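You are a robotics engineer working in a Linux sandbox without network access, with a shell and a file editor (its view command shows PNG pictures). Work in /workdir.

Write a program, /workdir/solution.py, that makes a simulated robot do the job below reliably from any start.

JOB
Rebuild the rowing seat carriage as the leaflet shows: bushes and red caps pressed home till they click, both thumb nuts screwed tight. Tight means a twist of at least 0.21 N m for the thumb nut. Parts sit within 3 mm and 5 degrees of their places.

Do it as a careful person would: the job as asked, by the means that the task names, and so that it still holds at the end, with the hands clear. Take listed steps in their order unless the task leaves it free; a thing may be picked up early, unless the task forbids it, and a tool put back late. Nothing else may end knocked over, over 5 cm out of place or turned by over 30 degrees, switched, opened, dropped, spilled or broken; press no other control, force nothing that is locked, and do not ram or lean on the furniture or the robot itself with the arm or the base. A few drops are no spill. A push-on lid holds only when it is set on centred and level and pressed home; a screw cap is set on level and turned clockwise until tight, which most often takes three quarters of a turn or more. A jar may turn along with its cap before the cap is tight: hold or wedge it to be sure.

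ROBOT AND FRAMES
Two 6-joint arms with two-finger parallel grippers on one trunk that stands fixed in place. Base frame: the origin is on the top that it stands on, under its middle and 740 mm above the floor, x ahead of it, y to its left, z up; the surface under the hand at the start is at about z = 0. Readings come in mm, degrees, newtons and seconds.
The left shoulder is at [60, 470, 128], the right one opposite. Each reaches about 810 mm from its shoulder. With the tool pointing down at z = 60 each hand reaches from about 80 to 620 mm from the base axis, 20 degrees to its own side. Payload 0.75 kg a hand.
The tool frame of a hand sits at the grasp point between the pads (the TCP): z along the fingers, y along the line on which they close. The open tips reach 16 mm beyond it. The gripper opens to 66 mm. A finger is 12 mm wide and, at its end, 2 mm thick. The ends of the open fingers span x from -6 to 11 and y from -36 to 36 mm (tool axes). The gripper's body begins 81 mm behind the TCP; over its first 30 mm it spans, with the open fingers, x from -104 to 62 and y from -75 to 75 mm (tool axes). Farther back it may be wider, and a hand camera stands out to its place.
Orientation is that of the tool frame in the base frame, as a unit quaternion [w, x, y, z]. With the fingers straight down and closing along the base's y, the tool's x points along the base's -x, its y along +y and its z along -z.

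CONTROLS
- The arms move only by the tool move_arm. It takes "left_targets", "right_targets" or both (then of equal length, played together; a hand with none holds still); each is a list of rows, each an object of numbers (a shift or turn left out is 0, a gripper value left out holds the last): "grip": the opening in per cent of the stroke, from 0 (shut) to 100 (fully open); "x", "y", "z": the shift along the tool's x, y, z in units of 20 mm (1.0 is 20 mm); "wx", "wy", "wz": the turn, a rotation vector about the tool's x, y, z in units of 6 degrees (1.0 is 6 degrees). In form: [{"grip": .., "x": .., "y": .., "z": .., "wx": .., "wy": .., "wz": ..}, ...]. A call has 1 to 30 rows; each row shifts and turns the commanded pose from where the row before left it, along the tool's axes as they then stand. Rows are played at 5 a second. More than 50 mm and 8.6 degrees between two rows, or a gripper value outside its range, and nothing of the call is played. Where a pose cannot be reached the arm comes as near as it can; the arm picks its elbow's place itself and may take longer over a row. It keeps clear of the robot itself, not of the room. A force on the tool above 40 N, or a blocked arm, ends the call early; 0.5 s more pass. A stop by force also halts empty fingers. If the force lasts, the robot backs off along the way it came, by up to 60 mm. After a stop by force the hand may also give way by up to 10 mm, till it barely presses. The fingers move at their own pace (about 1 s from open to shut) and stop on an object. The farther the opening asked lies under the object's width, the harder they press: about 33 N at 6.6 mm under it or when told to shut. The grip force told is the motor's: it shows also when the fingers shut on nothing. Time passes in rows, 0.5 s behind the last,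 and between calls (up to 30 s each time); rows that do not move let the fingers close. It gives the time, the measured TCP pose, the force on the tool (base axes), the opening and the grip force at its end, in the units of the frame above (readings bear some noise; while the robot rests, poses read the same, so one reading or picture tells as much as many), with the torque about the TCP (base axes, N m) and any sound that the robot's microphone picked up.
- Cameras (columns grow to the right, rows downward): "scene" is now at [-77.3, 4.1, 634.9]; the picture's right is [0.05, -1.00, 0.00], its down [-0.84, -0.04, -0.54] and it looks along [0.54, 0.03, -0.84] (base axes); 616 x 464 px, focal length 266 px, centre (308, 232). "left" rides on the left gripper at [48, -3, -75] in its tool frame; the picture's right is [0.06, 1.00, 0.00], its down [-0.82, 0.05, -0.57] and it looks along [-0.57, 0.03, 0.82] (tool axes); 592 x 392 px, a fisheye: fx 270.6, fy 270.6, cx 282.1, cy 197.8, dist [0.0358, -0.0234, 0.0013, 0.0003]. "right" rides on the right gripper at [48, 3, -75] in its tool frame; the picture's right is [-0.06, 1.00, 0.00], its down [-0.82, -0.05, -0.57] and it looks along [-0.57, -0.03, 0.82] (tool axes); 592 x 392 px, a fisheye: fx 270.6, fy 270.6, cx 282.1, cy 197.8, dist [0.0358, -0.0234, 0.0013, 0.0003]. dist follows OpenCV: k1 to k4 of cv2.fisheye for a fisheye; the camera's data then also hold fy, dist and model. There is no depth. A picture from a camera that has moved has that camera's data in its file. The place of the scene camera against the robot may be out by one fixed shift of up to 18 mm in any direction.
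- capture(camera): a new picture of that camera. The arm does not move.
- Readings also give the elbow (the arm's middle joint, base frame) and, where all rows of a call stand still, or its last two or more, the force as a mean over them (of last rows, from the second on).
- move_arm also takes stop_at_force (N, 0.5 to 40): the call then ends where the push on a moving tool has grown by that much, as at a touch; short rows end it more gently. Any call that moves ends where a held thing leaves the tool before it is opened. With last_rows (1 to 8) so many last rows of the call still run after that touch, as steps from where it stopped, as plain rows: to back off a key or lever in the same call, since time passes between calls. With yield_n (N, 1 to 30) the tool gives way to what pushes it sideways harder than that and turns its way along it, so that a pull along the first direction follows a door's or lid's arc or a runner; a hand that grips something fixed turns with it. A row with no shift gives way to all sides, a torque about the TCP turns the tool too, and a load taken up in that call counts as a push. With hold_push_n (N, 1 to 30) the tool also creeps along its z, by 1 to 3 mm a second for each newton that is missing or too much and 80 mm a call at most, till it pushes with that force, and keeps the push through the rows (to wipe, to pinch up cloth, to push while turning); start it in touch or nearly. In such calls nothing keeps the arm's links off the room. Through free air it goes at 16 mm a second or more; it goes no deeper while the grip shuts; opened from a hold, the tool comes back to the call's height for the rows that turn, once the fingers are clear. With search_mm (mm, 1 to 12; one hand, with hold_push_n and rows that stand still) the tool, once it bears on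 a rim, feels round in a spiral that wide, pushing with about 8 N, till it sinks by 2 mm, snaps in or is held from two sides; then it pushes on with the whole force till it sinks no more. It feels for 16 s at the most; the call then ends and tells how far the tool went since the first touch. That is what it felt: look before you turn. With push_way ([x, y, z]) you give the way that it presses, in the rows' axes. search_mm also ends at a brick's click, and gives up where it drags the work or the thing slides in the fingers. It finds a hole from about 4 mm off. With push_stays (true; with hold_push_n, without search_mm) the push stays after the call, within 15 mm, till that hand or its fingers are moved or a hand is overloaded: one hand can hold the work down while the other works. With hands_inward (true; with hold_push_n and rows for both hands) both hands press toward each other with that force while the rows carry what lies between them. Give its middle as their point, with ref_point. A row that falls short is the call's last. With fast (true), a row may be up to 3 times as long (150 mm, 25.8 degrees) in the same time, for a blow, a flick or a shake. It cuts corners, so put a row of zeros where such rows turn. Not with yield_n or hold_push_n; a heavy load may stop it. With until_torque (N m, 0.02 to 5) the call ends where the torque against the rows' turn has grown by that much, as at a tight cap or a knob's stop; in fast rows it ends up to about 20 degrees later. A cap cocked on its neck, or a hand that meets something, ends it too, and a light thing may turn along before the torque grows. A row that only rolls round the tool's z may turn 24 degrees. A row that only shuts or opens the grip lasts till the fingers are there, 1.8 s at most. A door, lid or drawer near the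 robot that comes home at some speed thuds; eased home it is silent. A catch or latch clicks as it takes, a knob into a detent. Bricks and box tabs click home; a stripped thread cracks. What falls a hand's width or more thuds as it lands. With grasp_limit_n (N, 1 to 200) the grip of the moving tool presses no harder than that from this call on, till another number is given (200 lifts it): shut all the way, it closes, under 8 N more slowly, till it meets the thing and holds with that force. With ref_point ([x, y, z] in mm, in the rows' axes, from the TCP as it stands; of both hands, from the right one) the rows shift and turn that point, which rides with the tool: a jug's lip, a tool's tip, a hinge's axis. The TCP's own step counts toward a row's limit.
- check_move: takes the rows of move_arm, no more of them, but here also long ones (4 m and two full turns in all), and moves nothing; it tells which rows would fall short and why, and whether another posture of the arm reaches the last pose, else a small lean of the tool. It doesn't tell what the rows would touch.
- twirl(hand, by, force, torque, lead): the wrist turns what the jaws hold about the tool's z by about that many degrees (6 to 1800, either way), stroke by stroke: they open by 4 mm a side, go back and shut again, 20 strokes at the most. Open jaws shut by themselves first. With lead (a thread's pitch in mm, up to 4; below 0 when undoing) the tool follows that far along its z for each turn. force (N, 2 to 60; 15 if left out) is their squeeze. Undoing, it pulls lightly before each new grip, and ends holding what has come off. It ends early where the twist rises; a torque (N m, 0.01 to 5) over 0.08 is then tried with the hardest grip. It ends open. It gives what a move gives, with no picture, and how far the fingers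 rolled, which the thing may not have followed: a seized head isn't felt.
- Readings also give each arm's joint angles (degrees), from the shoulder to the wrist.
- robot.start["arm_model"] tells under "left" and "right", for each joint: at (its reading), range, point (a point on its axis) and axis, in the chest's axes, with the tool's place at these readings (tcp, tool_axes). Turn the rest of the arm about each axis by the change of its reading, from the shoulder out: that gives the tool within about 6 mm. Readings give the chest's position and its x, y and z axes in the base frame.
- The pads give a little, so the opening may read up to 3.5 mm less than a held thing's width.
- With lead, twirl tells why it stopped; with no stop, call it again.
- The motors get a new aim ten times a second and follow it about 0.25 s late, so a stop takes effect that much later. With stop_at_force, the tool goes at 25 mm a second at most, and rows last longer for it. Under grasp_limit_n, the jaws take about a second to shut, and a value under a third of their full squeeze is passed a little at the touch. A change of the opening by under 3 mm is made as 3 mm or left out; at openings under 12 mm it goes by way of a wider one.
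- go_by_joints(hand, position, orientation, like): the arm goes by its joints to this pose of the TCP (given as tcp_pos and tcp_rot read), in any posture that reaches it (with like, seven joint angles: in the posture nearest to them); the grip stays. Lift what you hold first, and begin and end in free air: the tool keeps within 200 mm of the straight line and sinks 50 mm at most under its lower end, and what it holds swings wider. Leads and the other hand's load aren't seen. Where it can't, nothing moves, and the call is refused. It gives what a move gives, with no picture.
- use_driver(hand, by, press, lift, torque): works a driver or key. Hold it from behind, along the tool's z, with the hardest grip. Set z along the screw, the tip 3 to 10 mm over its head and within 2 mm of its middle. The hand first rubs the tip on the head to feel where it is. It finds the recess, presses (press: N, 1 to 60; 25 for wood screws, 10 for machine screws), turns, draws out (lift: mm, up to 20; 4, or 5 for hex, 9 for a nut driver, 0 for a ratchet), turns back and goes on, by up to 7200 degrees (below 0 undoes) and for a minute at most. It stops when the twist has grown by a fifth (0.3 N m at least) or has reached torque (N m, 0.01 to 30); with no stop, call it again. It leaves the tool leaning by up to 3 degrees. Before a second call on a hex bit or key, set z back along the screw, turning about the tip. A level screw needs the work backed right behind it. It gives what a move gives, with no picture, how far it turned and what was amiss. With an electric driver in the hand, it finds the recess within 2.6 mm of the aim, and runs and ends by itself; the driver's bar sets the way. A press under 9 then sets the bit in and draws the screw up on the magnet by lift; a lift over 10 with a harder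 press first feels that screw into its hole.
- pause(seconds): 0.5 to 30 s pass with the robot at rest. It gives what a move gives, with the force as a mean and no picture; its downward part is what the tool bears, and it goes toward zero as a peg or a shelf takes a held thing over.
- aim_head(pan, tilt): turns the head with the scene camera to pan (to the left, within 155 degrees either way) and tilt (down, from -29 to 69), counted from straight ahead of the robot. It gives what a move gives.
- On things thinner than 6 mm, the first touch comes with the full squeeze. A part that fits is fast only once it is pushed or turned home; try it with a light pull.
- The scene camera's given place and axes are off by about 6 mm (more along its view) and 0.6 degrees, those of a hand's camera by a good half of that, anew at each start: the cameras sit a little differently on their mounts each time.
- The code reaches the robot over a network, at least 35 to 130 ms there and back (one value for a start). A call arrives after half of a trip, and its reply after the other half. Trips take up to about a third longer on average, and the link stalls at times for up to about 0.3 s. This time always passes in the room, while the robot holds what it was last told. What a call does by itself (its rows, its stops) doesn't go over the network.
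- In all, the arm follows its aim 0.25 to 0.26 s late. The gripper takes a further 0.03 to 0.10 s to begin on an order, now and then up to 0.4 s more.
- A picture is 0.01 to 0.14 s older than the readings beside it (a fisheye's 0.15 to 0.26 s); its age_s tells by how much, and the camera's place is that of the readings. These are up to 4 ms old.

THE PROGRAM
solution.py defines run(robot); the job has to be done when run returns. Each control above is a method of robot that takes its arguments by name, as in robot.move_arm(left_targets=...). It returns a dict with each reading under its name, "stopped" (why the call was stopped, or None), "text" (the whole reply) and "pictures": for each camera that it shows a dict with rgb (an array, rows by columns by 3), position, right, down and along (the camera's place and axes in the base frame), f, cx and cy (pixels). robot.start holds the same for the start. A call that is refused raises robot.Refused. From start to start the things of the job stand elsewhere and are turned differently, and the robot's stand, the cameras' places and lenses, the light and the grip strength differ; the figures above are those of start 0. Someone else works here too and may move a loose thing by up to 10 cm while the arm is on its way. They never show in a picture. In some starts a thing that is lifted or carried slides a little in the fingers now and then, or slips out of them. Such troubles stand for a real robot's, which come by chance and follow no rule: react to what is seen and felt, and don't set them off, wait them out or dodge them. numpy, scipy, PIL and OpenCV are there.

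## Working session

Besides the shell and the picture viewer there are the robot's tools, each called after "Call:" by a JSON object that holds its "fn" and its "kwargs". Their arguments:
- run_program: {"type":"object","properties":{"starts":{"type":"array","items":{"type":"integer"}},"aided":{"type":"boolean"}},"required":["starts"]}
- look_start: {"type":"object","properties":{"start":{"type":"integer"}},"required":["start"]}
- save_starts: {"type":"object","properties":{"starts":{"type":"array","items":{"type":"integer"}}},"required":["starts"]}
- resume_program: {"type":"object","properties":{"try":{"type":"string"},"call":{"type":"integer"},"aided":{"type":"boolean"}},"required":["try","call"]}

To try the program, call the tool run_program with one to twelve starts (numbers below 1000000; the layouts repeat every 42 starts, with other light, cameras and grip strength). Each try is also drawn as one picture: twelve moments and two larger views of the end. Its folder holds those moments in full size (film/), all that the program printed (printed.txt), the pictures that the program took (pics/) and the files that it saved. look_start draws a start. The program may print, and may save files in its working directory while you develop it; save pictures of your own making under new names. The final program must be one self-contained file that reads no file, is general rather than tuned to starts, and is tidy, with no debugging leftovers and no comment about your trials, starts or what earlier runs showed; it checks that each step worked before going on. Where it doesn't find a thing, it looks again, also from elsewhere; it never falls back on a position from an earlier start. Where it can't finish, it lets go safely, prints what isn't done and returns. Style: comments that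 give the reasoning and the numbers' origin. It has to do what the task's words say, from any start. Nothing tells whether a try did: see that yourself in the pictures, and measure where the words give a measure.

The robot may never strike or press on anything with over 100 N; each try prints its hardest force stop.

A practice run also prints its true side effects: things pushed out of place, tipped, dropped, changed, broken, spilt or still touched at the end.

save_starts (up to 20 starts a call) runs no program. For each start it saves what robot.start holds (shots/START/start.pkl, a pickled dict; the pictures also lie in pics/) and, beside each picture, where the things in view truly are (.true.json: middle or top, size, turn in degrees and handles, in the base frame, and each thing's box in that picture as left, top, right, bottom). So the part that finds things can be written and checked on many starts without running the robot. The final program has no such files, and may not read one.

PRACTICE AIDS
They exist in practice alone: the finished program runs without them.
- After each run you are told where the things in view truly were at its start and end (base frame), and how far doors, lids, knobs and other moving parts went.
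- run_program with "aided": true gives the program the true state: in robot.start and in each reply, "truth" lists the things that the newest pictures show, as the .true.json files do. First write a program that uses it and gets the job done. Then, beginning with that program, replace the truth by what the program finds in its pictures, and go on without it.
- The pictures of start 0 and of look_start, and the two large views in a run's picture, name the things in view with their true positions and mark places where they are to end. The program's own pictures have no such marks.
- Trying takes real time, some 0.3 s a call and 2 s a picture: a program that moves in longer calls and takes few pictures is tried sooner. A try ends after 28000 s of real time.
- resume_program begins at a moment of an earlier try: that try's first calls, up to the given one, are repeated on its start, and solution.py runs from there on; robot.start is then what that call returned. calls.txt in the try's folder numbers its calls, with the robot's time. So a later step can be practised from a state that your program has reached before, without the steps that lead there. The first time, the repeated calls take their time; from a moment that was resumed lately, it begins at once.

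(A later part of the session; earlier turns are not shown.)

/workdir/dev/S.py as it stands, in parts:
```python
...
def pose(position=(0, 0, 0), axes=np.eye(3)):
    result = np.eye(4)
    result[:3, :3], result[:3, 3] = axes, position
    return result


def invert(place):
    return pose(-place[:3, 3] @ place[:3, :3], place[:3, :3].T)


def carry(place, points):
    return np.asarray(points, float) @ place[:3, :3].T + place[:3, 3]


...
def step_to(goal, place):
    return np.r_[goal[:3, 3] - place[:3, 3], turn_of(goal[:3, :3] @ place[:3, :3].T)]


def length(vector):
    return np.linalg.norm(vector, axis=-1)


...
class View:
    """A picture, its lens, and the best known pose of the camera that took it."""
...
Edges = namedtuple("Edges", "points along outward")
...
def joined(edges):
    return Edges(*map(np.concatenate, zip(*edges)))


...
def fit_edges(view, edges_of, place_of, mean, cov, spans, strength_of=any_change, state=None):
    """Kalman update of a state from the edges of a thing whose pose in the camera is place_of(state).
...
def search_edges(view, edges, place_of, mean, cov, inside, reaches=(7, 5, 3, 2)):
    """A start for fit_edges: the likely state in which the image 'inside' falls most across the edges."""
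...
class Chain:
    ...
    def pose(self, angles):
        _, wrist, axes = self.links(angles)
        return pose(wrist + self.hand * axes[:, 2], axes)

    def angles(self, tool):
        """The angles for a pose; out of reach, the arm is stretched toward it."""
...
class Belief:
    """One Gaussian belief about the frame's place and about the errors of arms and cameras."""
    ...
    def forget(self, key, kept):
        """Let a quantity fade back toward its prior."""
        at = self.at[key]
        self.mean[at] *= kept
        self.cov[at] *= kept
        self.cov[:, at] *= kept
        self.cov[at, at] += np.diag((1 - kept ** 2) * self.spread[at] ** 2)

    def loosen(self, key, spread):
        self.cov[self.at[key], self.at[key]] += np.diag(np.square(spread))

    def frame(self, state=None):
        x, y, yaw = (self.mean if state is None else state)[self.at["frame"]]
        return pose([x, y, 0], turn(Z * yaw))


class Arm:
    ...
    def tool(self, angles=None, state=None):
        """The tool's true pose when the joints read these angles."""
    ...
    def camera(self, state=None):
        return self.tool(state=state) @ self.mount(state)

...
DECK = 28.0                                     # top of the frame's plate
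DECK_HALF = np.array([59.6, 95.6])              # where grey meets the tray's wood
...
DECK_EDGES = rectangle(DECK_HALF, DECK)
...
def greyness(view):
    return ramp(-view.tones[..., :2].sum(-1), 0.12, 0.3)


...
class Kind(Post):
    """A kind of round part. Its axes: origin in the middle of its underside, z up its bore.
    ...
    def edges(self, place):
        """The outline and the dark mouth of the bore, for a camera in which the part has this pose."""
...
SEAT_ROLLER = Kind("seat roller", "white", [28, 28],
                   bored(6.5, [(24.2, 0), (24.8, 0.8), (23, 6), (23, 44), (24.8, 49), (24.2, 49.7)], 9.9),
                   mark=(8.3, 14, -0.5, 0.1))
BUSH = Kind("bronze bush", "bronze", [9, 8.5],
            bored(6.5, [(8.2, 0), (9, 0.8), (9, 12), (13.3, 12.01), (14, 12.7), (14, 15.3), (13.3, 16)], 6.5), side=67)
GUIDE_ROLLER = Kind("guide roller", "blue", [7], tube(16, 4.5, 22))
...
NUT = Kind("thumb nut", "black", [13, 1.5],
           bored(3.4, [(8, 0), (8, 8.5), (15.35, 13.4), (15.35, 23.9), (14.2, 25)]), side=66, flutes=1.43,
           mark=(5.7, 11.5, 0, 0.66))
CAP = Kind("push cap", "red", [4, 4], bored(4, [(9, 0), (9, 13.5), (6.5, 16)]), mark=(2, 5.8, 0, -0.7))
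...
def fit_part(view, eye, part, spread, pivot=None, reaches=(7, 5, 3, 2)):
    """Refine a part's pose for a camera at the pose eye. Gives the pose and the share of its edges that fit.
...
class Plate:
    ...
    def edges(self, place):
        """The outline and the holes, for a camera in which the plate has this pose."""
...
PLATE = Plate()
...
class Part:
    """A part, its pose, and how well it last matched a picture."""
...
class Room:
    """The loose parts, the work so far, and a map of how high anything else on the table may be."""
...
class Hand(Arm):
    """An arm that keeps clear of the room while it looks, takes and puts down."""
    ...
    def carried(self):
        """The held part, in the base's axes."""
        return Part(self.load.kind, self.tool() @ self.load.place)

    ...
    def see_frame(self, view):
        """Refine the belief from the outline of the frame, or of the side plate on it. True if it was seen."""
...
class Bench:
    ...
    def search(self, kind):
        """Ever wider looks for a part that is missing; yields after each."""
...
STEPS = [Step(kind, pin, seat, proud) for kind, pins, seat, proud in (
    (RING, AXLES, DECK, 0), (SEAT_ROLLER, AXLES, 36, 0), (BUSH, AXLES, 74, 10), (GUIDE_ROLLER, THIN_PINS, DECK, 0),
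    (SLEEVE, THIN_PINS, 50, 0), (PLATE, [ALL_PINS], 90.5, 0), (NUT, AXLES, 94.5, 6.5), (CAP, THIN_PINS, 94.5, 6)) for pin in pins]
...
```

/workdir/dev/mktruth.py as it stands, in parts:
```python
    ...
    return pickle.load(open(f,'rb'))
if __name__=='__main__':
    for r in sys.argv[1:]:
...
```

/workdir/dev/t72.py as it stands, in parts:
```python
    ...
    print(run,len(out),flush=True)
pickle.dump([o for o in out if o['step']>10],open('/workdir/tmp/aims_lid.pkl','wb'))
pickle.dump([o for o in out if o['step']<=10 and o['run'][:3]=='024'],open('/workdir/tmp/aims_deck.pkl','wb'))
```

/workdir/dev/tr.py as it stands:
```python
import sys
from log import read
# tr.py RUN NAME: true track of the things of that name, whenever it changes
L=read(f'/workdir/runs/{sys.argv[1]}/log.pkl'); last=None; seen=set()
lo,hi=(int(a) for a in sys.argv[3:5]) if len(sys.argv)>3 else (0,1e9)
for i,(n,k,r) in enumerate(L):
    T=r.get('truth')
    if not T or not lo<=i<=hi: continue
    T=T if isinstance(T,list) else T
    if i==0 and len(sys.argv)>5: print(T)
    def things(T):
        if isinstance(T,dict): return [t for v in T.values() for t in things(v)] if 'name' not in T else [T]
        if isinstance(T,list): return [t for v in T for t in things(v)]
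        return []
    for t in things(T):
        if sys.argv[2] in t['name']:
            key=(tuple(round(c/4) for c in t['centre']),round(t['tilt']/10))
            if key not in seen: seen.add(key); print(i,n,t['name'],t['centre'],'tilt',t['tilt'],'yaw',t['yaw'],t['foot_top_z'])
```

```bash
cd /workdir/dev; cat > t73.py <<'EOF'
import pickle,sys
from replay import *
import S
S.say=lambda *a:None; S.keep=lambda *a,**k:None
def setup(o):
    class R: start=o['start']
    b=Belief(); b.mean,b.cov=o['mean'].copy(),o['cov'].copy(); room=Room(b); h=Hand(R,'right',room)
    pic=dict(o['pic']); pic['rgb']=cv2.imdecode(pic['rgb'],-1); v=View(pic)
    h.angles=h.chain.angles(v.pose@invert(h.stated_mount)); b.forget(('right','drift'),0.0)
    # the joints' ways that best explain the kept camera pose
    h.way=min((np.array(w,float) for w in product((-1,1),repeat=6)),key=lambda w:(setattr(h,'way',w),length(step_to(h.camera(),o['kf']['eye'])*[1,1,1,3,3,3]))[1])
    b.loosen('frame',[.5,.5,.3]); v.pose=h.camera()
    v.usable=np.unpackbits(o['kf']['usable'])[:v.usable.size].reshape(v.usable.shape).astype(np.float32)
    room.fitted=[Part(s.kind,pose([s.pin.x,s.pin.y,s.seat])) for s in STEPS[:o['step']]]
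    h.load=Part(STEPS[o['step']].kind,o['load']['result'])
    return h,v
def error(o,h):
    F=h.belief.frame(); e=o['true']-carry(invert(F),h.carried.middle); t=(invert(F)@h.tool())[:3,:3]
    return np.r_[(e*[1,1,0])@t[:,:2],e[2]]
def report(name,O,E):
    E=np.array(E); print(name)
    for s in sorted({o['step'] for o in O}):
        e=E[[o['step']==s for o in O]]; print('  ',s,len(e),'mean',e.mean(0),'sd',e.std(0),'max',length(e[:,:2]).max().round(1),'minshare',e[:,3].min().round(2))
def crossing(eye,points,height): return (eye+(points-eye)*((height-eye[2])/(points[:,2:]-eye[2])))[:,:2]
def variant(h,view,strength,holes=True,gap=1,drop=True):
    belief,lid=h.belief,h.room.lid
    def edges_of(place):
        eye=invert(place)[:3,3]; p=PLATE.edges(place@lid.place); p=p._replace(points=carry(lid.place,p.points))
        free=(abs(crossing(eye,p.points,DECK))>DECK_HALF+gap).any(1)|(not drop)
        if not holes: free&=(abs(p.points[:,:2])>PLATE.half-5).any(1)
        shown=(abs(crossing(eye,DECK_EDGES.points,lid.place[2,3]))>PLATE.half+gap).any(1)&(abs(crossing(eye,DECK_EDGES.points,lid.place[2,3]+4))>PLATE.half+gap).any(1)
        return joined([Edges(*(a[free] for a in p)),Edges(*(a[shown] for a in DECK_EDGES))])
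    place_of=lambda s:invert(h.camera(s))@belief.frame(s)
    start=search_edges(view,edges_of(place_of(belief.mean)),place_of,belief.mean,belief.cov,greyness(view))
    fit=max((fit_edges(view,edges_of,place_of,belief.mean,belief.cov,(4,2.5,1.5),strength,s) for s in(start,belief.mean)),key=lambda f:f.share)
    if fit.share>.5: belief.mean,belief.cov=fit.state,fit.cov
    h.last=view,edges_of,place_of(fit.state)
    return fit.share
if __name__=='__main__':
    O=pickle.load(open('/workdir/tmp/aims_lid.pkl','rb'))
    V={'prior':lambda h,v:0,'old':lambda h,v:float(h.see_frame(v)),'union any':lambda h,v:variant(h,v,any_change),'union wood':lambda h,v:variant(h,v,to_wood),'all any':lambda h,v:variant(h,v,any_change,drop=False)}
    for name in sys.argv[1:] or V:
        E=[]
        for o in O:
            h,v=setup(o); sh=V[name](h,v); E.append(np.r_[error(o,h),sh])
        report(name,O,E)
EOF
time python3 t73.py
```

```text
prior
   11 22 mean [ 0.27  0.32 -1.33  0.  ] sd [0.98 1.04 0.69 0.  ] max 2.9 minshare 0.0
   12 20 mean [-0.3   0.09  0.06  0.  ] sd [0.83 1.1  2.31 0.  ] max 3.0 minshare 0.0
   13 21 mean [2.07 0.69 1.26 0.  ] sd [1.08 1.27 0.71 0.  ] max 4.3 minshare 0.0
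   14 17 mean [1.39 0.99 1.46 0.  ] sd [1.1  0.75 0.65 0.  ] max 3.7 minshare 0.0
old
   11 22 mean [-0.6  -0.25 -1.27  1.  ] sd [0.87 0.72 0.78 0.  ] max 2.2 minshare 1.0
   12 20 mean [-1.06  0.36  0.37  1.  ] sd [0.7  0.8  2.28 0.  ] max 2.8 minshare 1.0
   13 21 mean [ 2.09 -0.49  0.98  1.  ] sd [1.55 1.49 1.07 0.  ] max 5.8 minshare 1.0
   14 17 mean [1.54 1.3  1.25 1.  ] sd [1.13 1.18 1.1  0.  ] max 4.8 minshare 1.0
union any
   11 22 mean [-0.82 -0.22 -1.39  0.92] sd [0.94 0.69 0.57 0.09] max 2.3 minshare 0.62
   12 20 mean [-1.09  0.27  0.15  0.88] sd [0.62 0.77 2.39 0.08] max 2.4 minshare 0.63
   13 21 mean [0.83 0.67 0.12 0.95] sd [0.5  0.83 0.59 0.04] max 2.4 minshare 0.82
   14 17 mean [ 0.86 -0.14  0.62  0.91] sd [0.76 0.43 0.9  0.05] max 2.0 minshare 0.85
union wood
   11 22 mean [-0.6  -0.32 -1.11  0.87] sd [0.63 0.83 0.75 0.1 ] max 2.5 minshare 0.67
   12 20 mean [-0.33  0.16  0.27  0.84] sd [0.59 1.14 2.29 0.08] max 3.6 minshare 0.58
   13 21 mean [1.21 0.17 1.33 0.97] sd [0.58 0.75 0.64 0.03] max 2.5 minshare 0.88
   14 17 mean [1.09 0.44 1.6  0.95] sd [0.73 0.4  0.71 0.03] max 2.5 minshare 0.9
all any
   11 22 mean [-0.67 -0.37 -1.35  0.87] sd [0.96 0.71 0.81 0.12] max 2.5 minshare 0.59
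   12 20 mean [-1.02  0.24  0.12  0.87] sd [0.72 0.85 2.38 0.05] max 2.7 minshare 0.76
   13 21 mean [0.99 0.6  0.24 0.92] sd [0.62 0.99 0.72 0.04] max 3.1 minshare 0.84
   14 17 mean [1.18 0.49 0.83 0.84] sd [0.74 0.67 1.03 0.13] max 2.6 minshare 0.42
real	1m11.772s
user	1m11.313s
sys	0m3.190s
```

```bash
cd /workdir/dev; cat > t74.py <<'EOF'
import re,glob,collections,numpy as np
np.set_printoptions(precision=2,suppress=True)
D=collections.defaultdict(list)
for d in glob.glob('/workdir/runs/024_*')+glob.glob('/workdir/runs/020_*'):
    kind=None
    for l in open(d+'/notes.txt'):
        m=re.search(r'candidate (\w+ \w+) \S+ (left|right) \[.*?\] \[(.*?)\]',l)
        if m: kind=(m[1],m[2]) if m[3].split()==['0.','0.','1.'] else None
        m=re.search(r'near (\S+) \[(.*)\]',l)
        if m and kind and float(m[1])>.7: D[kind].append(np.array(m[2].split(),float)[2]); kind=None
for k in sorted(D): print(k,len(D[k]),np.mean(D[k]).round(2),np.std(D[k]).round(2))
EOF
python3 t74.py; cat > t75.py <<'EOF'
from t73 import *
O=pickle.load(open('/workdir/tmp/aims_deck.pkl','rb')); O=[o for o in O if o['step']<10]
E=[]
for o in O:
    h,v=setup(o); sh=h.see_frame(v); E.append(np.r_[error(o,h),sh])
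report('deck',O,E)
EOF
python3 t75.py
```

```text
('bronze bush', 'left') 23 -0.1 1.25
('bronze bush', 'right') 37 0.41 1.16
('guide roller', 'left') 23 -1.59 0.65
('guide roller', 'right') 34 -1.13 0.87
('push cap', 'right') 41 -0.15 2.95
('seat roller', 'left') 27 -1.31 1.01
('seat roller', 'right') 45 0.23 6.93
('spacer ring', 'left') 34 -1.22 0.7
('spacer ring', 'right') 36 -0.31 0.99
('spacer sleeve', 'left') 25 -0.93 0.66
('spacer sleeve', 'right') 35 -0.52 0.76
('thumb nut', 'left') 1 0.4 0.0
('thumb nut', 'right') 40 0.04 1.35
deck
   0 12 mean [ 0.   -0.2  -0.39  1.  ] sd [0.35 0.41 0.38 0.  ] max 0.9 minshare 1.0
   1 12 mean [ 0.1  -0.32 -0.15  1.  ] sd [0.38 0.47 0.45 0.  ] max 1.1 minshare 1.0
   2 12 mean [ 0.7  -0.13  0.06  1.  ] sd [0.61 0.31 0.32 0.  ] max 1.9 minshare 1.0
   3 12 mean [ 0.41 -0.32  0.4   1.  ] sd [0.87 0.54 0.5  0.  ] max 2.1 minshare 1.0
   4 12 mean [-0.1  -0.41 -0.76  1.  ] sd [0.53 0.72 0.63 0.  ] max 1.7 minshare 1.0
   5 10 mean [-0.01 -0.2  -0.5   1.  ] sd [0.41 0.58 0.58 0.  ] max 1.2 minshare 1.0
   6 10 mean [0.89 0.23 1.17 1.  ] sd [0.31 0.38 0.51 0.  ] max 1.5 minshare 1.0
   7 10 mean [0.97 0.09 1.27 1.  ] sd [0.34 0.5  0.45 0.  ] max 1.8 minshare 1.0
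   8 10 mean [ 0.3  -0.22 -0.61  1.  ] sd [0.37 0.45 0.77 0.  ] max 1.1 minshare 1.0
   9 10 mean [ 0.37 -0.07 -0.16  1.  ] sd [0.43 0.23 0.64 0.  ] max 1.1 minshare 1.0
```

```bash
cd /workdir/dev; cat > t76.py <<'EOF'
from t73 import *
OL=pickle.load(open('/workdir/tmp/aims_lid.pkl','rb')); OD=pickle.load(open('/workdir/tmp/aims_deck.pkl','rb'))
def scaled(kind,dr):
    p=kind.profile.copy(); p[:,0]+=dr*(p[:,0]>kind.radius*.7); return Kind(kind.name,kind.tint,kind.holds,p,kind.side,kind.flutes,kind.mark)
for kind,drs in((CAP,(0,-.1,-.2)),(GUIDE_ROLLER,(0,-.15,-.3)),(NUT,(0,.15,.3)),(SEAT_ROLLER,(0,-.2)),(BUSH,(0,.15))):
    O=[o for o in OL+OD if STEPS[o['step']].kind is kind]; E={dr:[] for dr in drs}
    for o in O:
        h,v=setup(o); variant(h,v,any_change) if o['step']>10 else h.see_frame(v)
        k=o['load']; v.usable=np.unpackbits(k['usable'])[:v.usable.size].reshape(v.usable.shape).astype(np.float32)
        for dr in drs:
            kk=scaled(kind,dr); sp=np.array([3,.3,3,.5,1.3,6 if kind.flutes else .4])
            pl,sh=fit_part(v,k['eye'],Part(kk,k['result']),sp,k['pivot']); h.load=Part(kk,pl); E[dr].append(np.r_[error(o,h),sh])
    for dr in drs:
        e=np.array(E[dr]); e=e[abs(e[:,2])<6]; print(kind.name,dr,len(e),'mean',e.mean(0),'sd',e.std(0))
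EOF
python3 t76.py
```

```text
push cap 0 38 mean [0.85 0.32 0.35 0.99] sd [0.64 0.79 0.81 0.02]
push cap -0.1 38 mean [ 0.52  0.3  -0.3   0.99] sd [0.64 0.79 0.81 0.02]
push cap -0.2 38 mean [ 0.19  0.28 -0.96  0.99] sd [0.65 0.79 0.81 0.02]
guide roller 0 20 mean [0.93 0.17 1.22 0.94] sd [0.32 0.45 0.5  0.03]
guide roller -0.15 20 mean [0.65 0.15 0.75 0.94] sd [0.32 0.44 0.5  0.03]
guide roller -0.3 20 mean [0.38 0.13 0.28 0.93] sd [0.33 0.44 0.49 0.03]
thumb nut 0 41 mean [-0.94  0.02 -0.94  0.95] sd [0.82 0.77 0.87 0.05]
thumb nut 0.15 41 mean [-0.57  0.05 -0.24  0.94] sd [0.82 0.78 0.87 0.06]
thumb nut 0.3 41 mean [-0.19  0.08  0.46  0.94] sd [0.81 0.78 0.85 0.06]
seat roller 0 24 mean [ 0.56 -0.22  0.25  0.76] sd [0.76 0.45 0.45 0.05]
seat roller -0.2 24 mean [ 0.33 -0.23 -0.11  0.75] sd [0.75 0.45 0.46 0.06]
bronze bush 0 22 mean [-0.04 -0.31 -0.62  0.88] sd [0.48 0.67 0.66 0.04]
bronze bush 0.15 22 mean [ 0.25 -0.29 -0.05  0.89] sd [0.5  0.67 0.66 0.03]
```

```bash
cd /workdir/dev; ls x*.py; cat ../build.py; cat log.py; grep -l "Replay\|resume\|states" x*.py; tail -30 x7.py; grep -h "search" ../runs/02[034]_*/notes.txt | cut -c1-260 | tail -30
```

```text
x1.py
x2.py
x3.py
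x4.py
x5.py
x6.py
x7.py
x8.py
import glob,sys
body=''.join(open(f).read() for f in sorted(glob.glob('/workdir/src/*.py')))
clean=''.join(l for l in body.splitlines(True) if '#DEV' not in l)
open('/workdir/dev/S.py','w').write(body+'\ndef say(*a,**k): print(*a)\ndef keep(*a,**k): pass\ndef checkpoint(*a): pass\ndef logged(r): return r\n')
if len(sys.argv)>1:
    open('/workdir/solution.py','w').write(clean if sys.argv[1]=='final' else body+'\n\n'+open('/workdir/dev/devhead.py').read()+(open(sys.argv[1]).read() if sys.argv[1]!='dev' else ''))
import pickle,time
class Log:
    """Records every call and reply of a practice run."""
    def __init__(s,robot):
        s.r=robot; s.start=robot.start; s.Refused=robot.Refused; s.f=open('log.pkl','wb'); pickle.dump(('start',{},robot.start),s.f)
        s.n=0; s.t=0; s.pics=0; s.truth=None
    def __getattr__(s,n):
        f=getattr(s.r,n)
        def g(**k):
            try: r=f(**k)
            except s.Refused as e:
                s.n+=1; pickle.dump((n,k,{'refused':str(e)}),s.f); raise
            s.n+=1; s.t=r.get('time_s',s.t); s.pics+=n=='capture'; s.truth=r.get('truth')
            pickle.dump((n,k,r),s.f); s.f.flush(); return r
        return g
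def read(path):
    out=[];f=open(path,'rb')
    while True:
        try: out.append(pickle.load(f))
        except (EOFError,pickle.UnpicklingError): return out
def run(robot):
    robot0=robot; robot=logged(robot); job=Job(robot)
    for h in job.hands: h.jump(h.home)
    h=job.right; rng=np.random.default_rng(0); out=[]
    def check(tools,op):
        rows=[]; at=h.command
        for tool in tools:
            step=step_to(tool,at); own=step.reshape(2,3)@at[:3,:3]/[[20],[6]]; at=tool
            rows.append(dict(zip(("x","y","z","wx","wy","wz"),own.ravel().tolist()),grip=op/.66))
        try: r=robot0.check_move(right_targets=rows)
        except robot.Refused as e: return 'REFUSED '+str(e)
        return r['text']
    while len(out)<1500:
        mast=len(out)%3==2; op=rng.choice([30,45,66])
        if mast: p=turn(Z*rng.uniform(-100,100))@X*rng.uniform(70,190)
        else: p=h.chain.shoulder*[1,1,0]+turn(Z*rng.uniform(-20,100))@X*rng.uniform(115,200)
        p[2]=rng.choice([rng.uniform(15,45),rng.uniform(15,130)])
        tool=pose(p,leaning(rng.uniform(0,360),rng.choice([0,0,12,-12,24,-24,36,-40,48])))
        q=h.chain.angles(tool)
        if h.chain.slack(q)<1: continue
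        pts=carry(tool,gripper_points(op))
        if not mast and length((pts-h.chain.shoulder)[pts[:,2]<150][:,:2]).min()<45: continue
        if mast and not -10<min(s.distance(carry(invert(pl),pts)).min() for pl,s in Room.MAST)<35: continue
        up=h.chain.angles(h.tool(h.nearest(shifted(tool,120*Z+60*unit(p*[1,1,0]-(0 if mast else h.chain.shoulder*[1,1,0]))),q)))
        t=check([h.chain.pose(h.home+s*(up-h.home)) for s in(.25,.5,.75,1)]+[tool],op)
        out.append((mast,op,tool,t))
    pickle.dump(out,open('zone.pkl','wb'))
[365 p85 t957]    search None the right tool went since the first touch: [0.4, -0.8, 0.0] [13.5 70.2 95.9]
[368 p85 t978]    search None the right tool went since the first touch: [-0.5, -0.9, -0.1] [13.2 69.7 96. ]
[386 p90 t1026]    search None the right tool went since the first touch: [0.6, -4.1, -0.3] [15.5 67.9 94.5]
[389 p90 t1046]    search None the right tool went since the first touch: [-2.7, -2.7, 0.0] [12.8 68.4 95. ]
[392 p90 t1067]    search None the right tool went since the first touch: [-0.4, -2.1, 0.1] [14.4 68.2 95. ]
[413 p95 t1125]    search None the right tool went since the first touch: [0.1, -0.9, 0.0] [15.9 70.4 96.3]
[416 p95 t1145]    search None the right tool went since the first touch: [1.2, 0.4, 0.1] [16.7 70.7 96.3]
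[419 p95 t1166]    search None the right tool went since the first touch: [0.8, 3.3, 1.3] [17.6 73.1 96.8]
[90 p25 t182]    search stopped in row 3 (right hand): it sank and bears again, or is held from two sides; the commanded pose is now the measured one the right tool went since the first touch: [1.4, 1.4, -62.0] [ 10.9 -71.3  28.2]
[316 p84 t592]    search stopped in row 3 (right hand): it sank and bears again, or is held from two sides; the commanded pose is now the measured one the right tool went since the first touch: [-1.0, 1.6, -5.0] [ 13.2 -67.4  85.5]
[74 p23 t142]    search stopped in row 3 (right hand): it sank and bears again, or is held from two sides; the commanded pose is now the measured one the right tool went since the first touch: [0.0, -0.6, -61.2] [13.2 71.1 29.1]
[171 p42 t309]    search stopped in row 3 (right hand): it sank and bears again, or is held from two sides; the commanded pose is now the measured one the right tool went since the first touch: [-0.2, 1.8, -22.4] [ 12.8 -69.   68.2]
[194 p48 t348]    search stopped in row 3 (right hand): it sank and bears again, or is held from two sides; the commanded pose is now the measured one the right tool went since the first touch: [-2.5, 0.9, -12.2] [12.1 70.  79.3]
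[35 p12 t76]    search stopped in row 3 (right hand): it sank and bears again, or is held from two sides; the commanded pose is now the measured one the right tool went since the first touch: [-0.5, -2.4, -62.0] [13.1 68.5 29.2]
[214 p53 t378]    search stopped in row 3 (right hand): it sank and bears again, or is held from two sides; the commanded pose is now the measured one the right tool went since the first touch: [-0.3, 0.0, -10.0] [ 13.3 -69.1  80.4]
[93 p25 t179]    search stopped in row 3 (right hand): it sank and bears again, or is held from two sides; the commanded pose is now the measured one the right tool went since the first touch: [-3.5, -0.1, -62.7] [ 11.1 -69.2  28.3]
[133 p35 t260]    search stopped in row 3 (right hand): it sank and bears again, or is held from two sides; the commanded pose is now the measured one the right tool went since the first touch: [-0.4, -2.6, -12.2] [11.9 69.  68.9]
[171 p45 t324]    search stopped in row 3 (right hand): it sank and bears again, or is held from two sides; the commanded pose is now the measured one the right tool went since the first touch: [0.8, 3.0, -26.6] [ 11.2 -69.4  64.6]
[250 p64 t455]    search stopped in row 3 (right hand): it sank and bears again, or is held from two sides; the commanded pose is now the measured one the right tool went since the first touch: [-0.9, 1.2, -8.4] [ 14.  -67.9  83. ]
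[90 p25 t165]    search stopped in row 3 (right hand): it sank and bears again, or is held from two sides; the commanded pose is now the measured one the right tool went since the first touch: [-0.8, 0.2, -60.8] [ 12.2 -68.5  28.2]
[147 p40 t256]    search stopped in row 3 (right hand): it sank and bears again, or is held from two sides; the commanded pose is now the measured one the right tool went since the first touch: [-2.5, -2.5, -12.6] [11.5 68.8 78.7]
[195 p50 t337]    search stopped in row 3 (right hand): it sank and bears again, or is held from two sides; the commanded pose is now the measured one the right tool went since the first touch: [-0.8, -0.1, -10.9] [ 13.  -68.   78.6]
[90 p29 t172]    search stopped in row 3 (right hand): it sank and bears again, or is held from two sides; the commanded pose is now the measured one the right tool went since the first touch: [-1.3, -0.1, -62.5] [13.6 71.4 28.6]
[92 p25 t163]    search stopped in row 3 (right hand): it sank and bears again, or is held from two sides; the commanded pose is now the measured one the right tool went since the first touch: [-1.2, 0.7, -62.2] [ 11.8 -69.4  28.2]
[52 p16 t103]    search stopped in row 3 (right hand): it sank and bears again, or is held from two sides; the commanded pose is now the measured one the right tool went since the first touch: [-0.4, -1.1, -27.3] [13.4 69.2 62.5]
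[65 p19 t119]    search stopped in row 3 (right hand): it sank and bears again, or is held from two sides; the commanded pose is now the measured one the right tool went since the first touch: [-0.3, -0.6, -61.5] [13.3 69.6 29.1]
[206 p50 t357]    search stopped in row 3 (right hand): it sank and bears again, or is held from two sides; the commanded pose is now the measured one the right tool went since the first touch: [-0.6, -2.3, -8.7] [12.6 65.8 80.4]
[383 p88 t634]    search stopped in row 3 (right hand): it sank and bears again, or is held from two sides; the commanded pose is now the measured one the right tool went since the first touch: [-1.3, -0.4, -34.8] [-39.9 -37.3  51.3]
[73 p21 t148]    search stopped in row 3 (right hand): it sank and bears again, or is held from two sides; the commanded pose is now the measured one the right tool went since the first touch: [-1.3, -1.4, -62.2] [ 11.5 -69.9  28.2]
[226 p68 t518]    search stopped in row 3 (right hand): it sank and bears again, or is held from two sides; the commanded pose is now the measured one the right tool went since the first touch: [-0.4, -0.3, -27.8] [ 10.9 -71.8  35.9]
```

```bash
cd /workdir; awk '/STEP 11/{f=1} /STEP 12/{exit} f{print}' runs/024_start27/notes.txt | cut -c1-170 | grep -v "sees\|loose\|settle" | awk '!/tighten/ || (++n%12==0)' | head -90; cd dev; python3 tr.py 024_start27 "thumb nut" 405 720 | cut -c1-150 | head -40
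```

```text
[406 p97 t711] STEP 11 thumb nut
[406 p97 t711] candidate thumb nut 0.03 right [ 200.8 -293.5   12.5] [0. 0. 1.] 0.97 36.45 0
[408 p98 t714] candidate thumb nut -7.98 right [ 200.8 -292.8   12.5] [0. 0. 1.] 0.86 36.57 0
[410 p99 t716]    near 1.00 [-0.2 -0.1  0.5  0.  -0.  17.7]
[412 p99 t720]    reach [-0.3  1.   0.6] [ 1.2 -0.5 -0.2] [0.4, -0.1, 1.2] 
[413 p99 t721]    grip 28.50 32.80 [1.0, 1.1, 5.5]
[415 p100 t723]    load thumb nut 1.00 [-2.1 -0.  28.1] [  1.7  -0.  -57.3] 28.50
[417 p101 t728]    load thumb nut 1.00 [-2.1 -0.1 28.1] [  1.6  -0.  -57.3] 28.50
[417 p101 t728]    frame right 1.00 48 [-0.1  0.7  0.2  0.   0.   0.1]
[421 p101 t734]    reach [ 1.3 -1.6 -7.7] [-0.1  0.5 -0.1] [-2.2, -4.2, -2.2] stopp
[422 p101 t736]    reach [ 1.4 -1.1 -7.7] [ 0.6  0.4 -0.2] [0.0, 1.3, 2.0] 
[424 p101 t743]    thread 199.43 None [ 14.5  69.7 105.8]
[425 p102 t743]    load thumb nut 0.66 [-3.  -0.1 29.1] [  1.9   0.  -57.3] 28.50
[425 p102 t743]    on axle 0.80 [  1.5  -1.2 104.1]
[433 p103 t754]    check 0.00 [ 0.  0. -0.  0.  0.  0.]
[433 p103 t754]    check 0.00 [0.  0.  6.5 0.  0.  0. ]
[436 p104 t764]    check 0.07 [ 0.7  0.3  0.  -0.   0.   7.6]
[436 p104 t764]    check 0.07 [ 0.4  1.   3.  -0.   0.   7.5]
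[438 p105 t768]    check 0.05 [ 1.3  1.3  2.5 -0.   0.   9.3]
[438 p105 t768]    check 0.07 [ 0.1  1.4  4.4 -0.   0.   8.5]
[438 p105 t768]    check 0.00 [0. 0. 3. 0. 0. 0.]
[438 p105 t768]    check 0.31 [ 7.5  3.   0.5 14.3 10.6 21.1]
[438 p105 t768]    check 0.15 [ 1.7  2.8  7.5 -1.6  1.7  5.1]
[438 p105 t768] TROUBLE the thumb nut is not on its pin
[440 p106 t772] candidate thumb nut 4.45 right [ 195.2 -372.    13.7] [-0.5  0.8  0.4] 0.99 120.00 -40
[442 p107 t779] candidate thumb nut -7.93 right [ 192.8 -366.5   12.5] [0. 0. 1.] 0.92 22.96 0
[444 p108 t783]    near 1.00 [-1.6  1.1  0.2  0.  -0.  -7.7]
[446 p108 t787]    reach [0.3 1.  0.2] [ 0.2 -1.5  0.1] [-0.5, 0.1, 1.4] 
[447 p108 t788]    grip 28.50 32.90 [0.2, -0.4, 6.5]
[449 p109 t789]    load thumb nut 0.97 [-1.7 -0.1 28.5] [  1.2   0.  -57.3] 28.50
[451 p110 t794]    load thumb nut 0.91 [-1.6 -0.1 28.3] [  1.1   0.  -57.3] 28.50
[451 p110 t794]    frame right 0.94 70 [-0.5 -0.  -0.3  0.  -0.2 -0. ]
[458 p110 t804]    reach [ 1.9 -1.  -7. ] [ 1.   1.  -0.1] [1.4, 2.7, 2.8] stopp
[459 p110 t805]    reach [ 1.8 -1.1 -7. ] [ 1.1  1.  -0.1] [0.5, 1.8, 1.7] stopp
[461 p110 t808]    thread 5.53 stopped in row 3 (right hand): the torque grew by the amount asked; the commanded pose is now the measured one [  9.8  71.7 101.4]
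[462 p111 t808]    load thumb nut 0.62 [ 0.2  0.1 29.4] [  0.4  -0.  -57.3] 28.10
[462 p111 t808]    on axle 0.66 [-1.8  2.2 93.4]
[481 p111 t826]    tighten -93.57 0.14
[493 p111 t836]    tighten -86.72 0.41
[496 p111 t839]    stroke 65.82 False True 28.10 40.00
[499 p112 t842]    check 0.86 [ -0.3  -0.4   7.9   0.   -0.  -18.1]
[499 p112 t842]    check 0.86 [ -0.2  -0.4   8.2   0.   -0.  -18.1]
[504 p112 t852]    reach [-1.8  1.  -0.3] [ 1.2 -0.7 -0.2] [1.3, 1.1, 0.3] 
[505 p112 t852]    grip 28.50 32.90 [1.5, 2.8, 5.7]
[506 p112 t854]    reach [ 1.  -1.1 -7.9] [ 0.3  0.3 -0.4] [1.5, 0.6, 2.1] stopp
[507 p112 t855]    reach [ 1.  -1.1 -7.9] [ 0.4  0.5 -0.1] [-1.6, -1.3, 4.0] 
[509 p112 t858]    thread 112.21 stopped in row 8 (right hand): the torque grew by the amount asked; the commanded pose is now the measured one [ 10.8  71.5 102.1]
[510 p113 t858]    load thumb nut 0.70 [ 1.6 -0.1 29.8] [ -1.1   0.3 -57.3] 28.50
[510 p113 t858]    on axle 0.71 [-1.2  1.4 96.6]
[525 p113 t874]    tighten -95.29 0.11
[537 p113 t884]    tighten -85.90 0.18
[548 p113 t893]    stroke 180.47 False False 28.10 43.00
[556 p113 t902]    tighten -108.85 0.00
[568 p113 t912]    tighten -99.23 0.14
[580 p113 t922]    tighten -93.62 0.40
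[580 p113 t922]    stroke 209.96 False True 28.50 40.00
[583 p114 t925]    check 0.82 [-0.4 -0.3  7.5  0.1 -0.  23.5]
[583 p114 t925]    check 0.80 [ -0.3  -0.3   7.8   0.1  -0.  -21.5]
[587 p114 t933]    reach [0.  0.5 0.1] [ 1.  -1.1 -0.1] [1.0, 0.7, 1.2] 
[588 p114 t934]    grip 28.50 33.50 [0.6, 1.6, 3.5]
[589 p114 t935]    reach [ 0.9 -1.1 -7.5] [ 0.2  0.1 -0.2] [-0.6, -2.6, -2.4] stopp
[590 p114 t937]    reach [ 0.8 -1.1 -7.4] [ 0.3  0.2 -0.1] [-2.2, -2.1, 1.1] 
[592 p114 t940]    thread 258.49 stopped in row 9 (right hand): the torque grew by the amount asked; the commanded pose is now the measured one [ 10.7  71.6 101.8]
[593 p115 t940]    load thumb nut 0.73 [ 3.8 -0.1 28.2] [ -1.4   0.4 -57.3] 28.10
[593 p115 t940]    on axle 0.73 [-1.5  1.8 95.5]
[611 p115 t958]    tighten -93.03 0.42
[618 p115 t963]    stroke 310.00 False True 28.50 42.00
[621 p116 t966]    check 0.84 [-0.5 -0.3  7.1  0.  -0.  -3.1]
[621 p116 t966]    check 0.84 [-0.4 -0.4  7.4  0.1 -0.  -2.9]
[625 p116 t974]    reach [-0.1  0.1  1.5] [ 1.  -0.8  0.1] [0.9, 2.5, 0.9] 
[626 p116 t975]    grip 28.50 32.90 [1.3, 4.0, 2.9]
[627 p116 t976]    reach [ 0.5 -0.7 -7. ] [ 0.9 -0.  -0.2] [0.9, 1.2, 2.8] stopp
[628 p116 t978]    reach [ 0.4 -0.7 -7. ] [ 0.9 -0.  -0.2] [0.5, 0.7, 3.1] stopp
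[630 p116 t980]    thread 324.49 stopped in row 4 (right hand): the torque grew by the amount asked; the commanded pose is now the measured one [ 12.3  70.9 101.4]
[631 p117 t980]    load thumb nut 0.77 [ 0.5 -0.1 27.6] [ -1.    0.1 -57.3] 28.50
[631 p117 t980]    on axle 0.65 [-1.6  1.7 94.8]
[642 p117 t992]    tighten -95.76 0.08
[654 p117 t1002]    tighten -86.94 0.23
[665 p117 t1011]    stroke 392.93 False True 28.50 39.00
[668 p118 t1014]    check 0.89 [ -0.7  -0.5   7.3   0.1  -0.  -15.1]
[668 p118 t1014]    check 0.89 [ -0.6  -0.6   7.5   0.1  -0.  -15.1]
[672 p118 t1022]    reach [-0.6 -0.5 -0.9] [ 1.  -0.9 -0.2] [0.1, 0.3, 0.6] 
[673 p118 t1023]    grip 28.50 32.60 [0.1, 2.5, 5.4]
[674 p118 t1024]    reach [ 1.5 -1.  -7.3] [-0.1 -0.  -0.2] [0.5, 1.1, 3.0] stopp
[675 p118 t1026]    reach [ 1.5 -0.9 -7.3] [-0.1  0.1 -0.2] [1.3, 1.6, 2.3] stopp
[677 p118 t1029]    thread 441.97 stopped in row 9 (right hand): the torque grew by the amount asked; the commanded pose is now the measured one [ 10.   71.5 101.7]
[678 p119 t1029]    load thumb nut 0.78 [ 2.4 -0.2 29.3] [ -1.4   0.3 -57.3] 28.50
[678 p119 t1029]    on axle 0.76 [-1.3  1.5 95.7]
[685 p119 t1037]    tighten -101.92 0.07
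[697 p119 t1047]    tighten -92.87 0.40
405 move_arm thumb nut [194.0, -363.0, 13.0] tilt 0 yaw 37.0 [0.0, 25.0]
405 move_arm thumb nut [202.0, -290.0, 13.0] tilt 0 yaw 63.0 [0.0, 25.0]
414 move_arm thumb nut [202.0, -291.0, 38.0] tilt 1 yaw 63.0 [25.0, 50.0]
416 move_arm thumb nut [330.0, -11.0, 135.0] tilt 0 yaw -150.0 [122.0, 147.0]
418 move_arm thumb nut [328.0, -10.0, 118.0] tilt 1 yaw -150.0 [105.0, 131.0]
419 move_arm thumb nut [331.0, -14.0, 117.0] tilt 1 yaw -150.0 [105.0, 130.0]
420 move_arm thumb nut [331.0, -11.0, 118.0] tilt 2 yaw -150.0 [105.0, 131.0]
421 move_arm thumb nut [330.0, -10.0, 113.0] tilt 0 yaw -151.0 [101.0, 126.0]
424 move_arm thumb nut [332.0, -12.0, 117.0] tilt 2 yaw 9.0 [104.0, 130.0]
426 move_arm thumb nut [350.0, -31.0, 110.0] tilt 90 yaw 60.0 [89.0, 130.0]
427 move_arm thumb nut [357.0, -21.0, 108.0] tilt 65 yaw -27.0 [84.0, 132.0]
429 move_arm thumb nut [358.0, -18.0, 108.0] tilt 65 yaw -26.0 [84.0, 133.0]
430 move_arm thumb nut [359.0, -9.0, 108.0] tilt 65 yaw -48.0 [84.0, 133.0]
431 move_arm thumb nut [348.0, -5.0, 108.0] tilt 66 yaw -30.0 [87.0, 129.0]
447 move_arm thumb nut [195.0, -364.0, 13.0] tilt 0 yaw 37.0 [0.0, 25.0]
448 move_arm thumb nut [194.0, -365.0, 38.0] tilt 2 yaw 38.0 [25.0, 51.0]
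452 move_arm thumb nut [329.0, -9.0, 124.0] tilt 2 yaw 165.0 [111.0, 137.0]
452 move_arm thumb nut [350.0, -2.0, 108.0] tilt 66 yaw -48.0 [86.0, 131.0]
453 move_arm thumb nut [331.0, -12.0, 124.0] tilt 1 yaw 165.0 [111.0, 137.0]
453 move_arm thumb nut [351.0, -3.0, 108.0] tilt 67 yaw -50.0 [86.0, 129.0]
456 move_arm thumb nut [325.0, -6.0, 121.0] tilt 1 yaw 165.0 [108.0, 134.0]
456 move_arm thumb nut [349.0, 0.0, 108.0] tilt 70 yaw -45.0 [84.0, 131.0]
457 move_arm thumb nut [359.0, -4.0, 106.0] tilt 61 yaw -13.0 [81.0, 130.0]
463 move_arm thumb nut [358.0, -3.0, 108.0] tilt 65 yaw -17.0 [84.0, 132.0]
498 move_arm thumb nut [358.0, -2.0, 108.0] tilt 65 yaw -21.0 [84.0, 133.0]
550 move_arm thumb nut [357.0, -3.0, 108.0] tilt 65 yaw -18.0 [84.0, 132.0]
705 move_arm thumb nut [359.0, -2.0, 106.0] tilt 59 yaw -23.0 [82.0, 130.0]
706 move_arm thumb nut [357.0, -2.0, 108.0] tilt 65 yaw -31.0 [84.0, 132.0]
```

```bash
cd /workdir; for r in 020 023 024; do for d in runs/${r}_*; do grep -h -B1 -A3 " thread " $d/notes.txt | grep -v "load\|TROUBLE" | tr '\n' ' ' | sed 's/--/\n/g' | python3 -c "
import sys,re
for l in sys.stdin:
    for m in re.finditer(r'reach \[(.*?)\].*?thread (\S+) (None|stop).*?\[(.*?)\].*?on axle (\S+) \[(.*?)\](.{0,60})',l):
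        print('$d'[5:],'touch',round(94.5-float(m[1].split()[2]),1),'turn',m[2],m[3],'z',m[4].split()[2],'axle',m[5],m[6],re.sub(r'\[.*?\] +','',m[7])[:22])
"; done; done | column -t | cut -c1-130
```

```text
Exception ignored on flushing sys.stdout:
BrokenPipeError: [Errno 32] Broken pipe
Exception ignored on flushing sys.stdout:
BrokenPipeError: [Errno 32] Broken pipe
Exception ignored on flushing sys.stdout:
BrokenPipeError: [Errno 32] Broken pipe
Exception ignored on flushing sys.stdout:
BrokenPipeError: [Errno 32] Broken pipe
Exception ignored on flushing sys.stdout:
BrokenPipeError: [Errno 32] Broken pipe
Exception ignored on flushing sys.stdout:
BrokenPipeError: [Errno 32] Broken pipe
Exception ignored on flushing sys.stdout:
BrokenPipeError: [Errno 32] Broken pipe
Exception ignored on flushing sys.stdout:
BrokenPipeError: [Errno 32] Broken pipe
Exception ignored on flushing sys.stdout:
BrokenPipeError: [Errno 32] Broken pipe
Exception ignored on flushing sys.stdout:
BrokenPipeError: [Errno 32] Broken pipe
Exception ignored on flushing sys.stdout:
BrokenPipeError: [Errno 32] Broken pipe
Exception ignored on flushing sys.stdout:
BrokenPipeError: [Errno 32] Broken pipe
Exception ignored on flushing sys.stdout:
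BrokenPipeError: [Errno 32] Broken pipe
Exception ignored on flushing sys.stdout:
BrokenPipeError: [Errno 32] Broken pipe
Exception ignored on flushing sys.stdout:
BrokenPipeError: [Errno 32] Broken pipe
Exception ignored on flushing sys.stdout:
BrokenPipeError: [Errno 32] Broken pipe
Exception ignored on flushing sys.stdout:
BrokenPipeError: [Errno 32] Broken pipe
Exception ignored on flushing sys.stdout:
BrokenPipeError: [Errno 32] Broken pipe
Exception ignored on flushing sys.stdout:
BrokenPipeError: [Errno 32] Broken pipe
Exception ignored on flushing sys.stdout:
BrokenPipeError: [Errno 32] Broken pipe
Exception ignored on flushing sys.stdout:
BrokenPipeError: [Errno 32] Broken pipe
Exception ignored on flushing sys.stdout:
BrokenPipeError: [Errno 32] Broken pipe
Exception ignored on flushing sys.stdout:
BrokenPipeError: [Errno 32] Broken pipe
```

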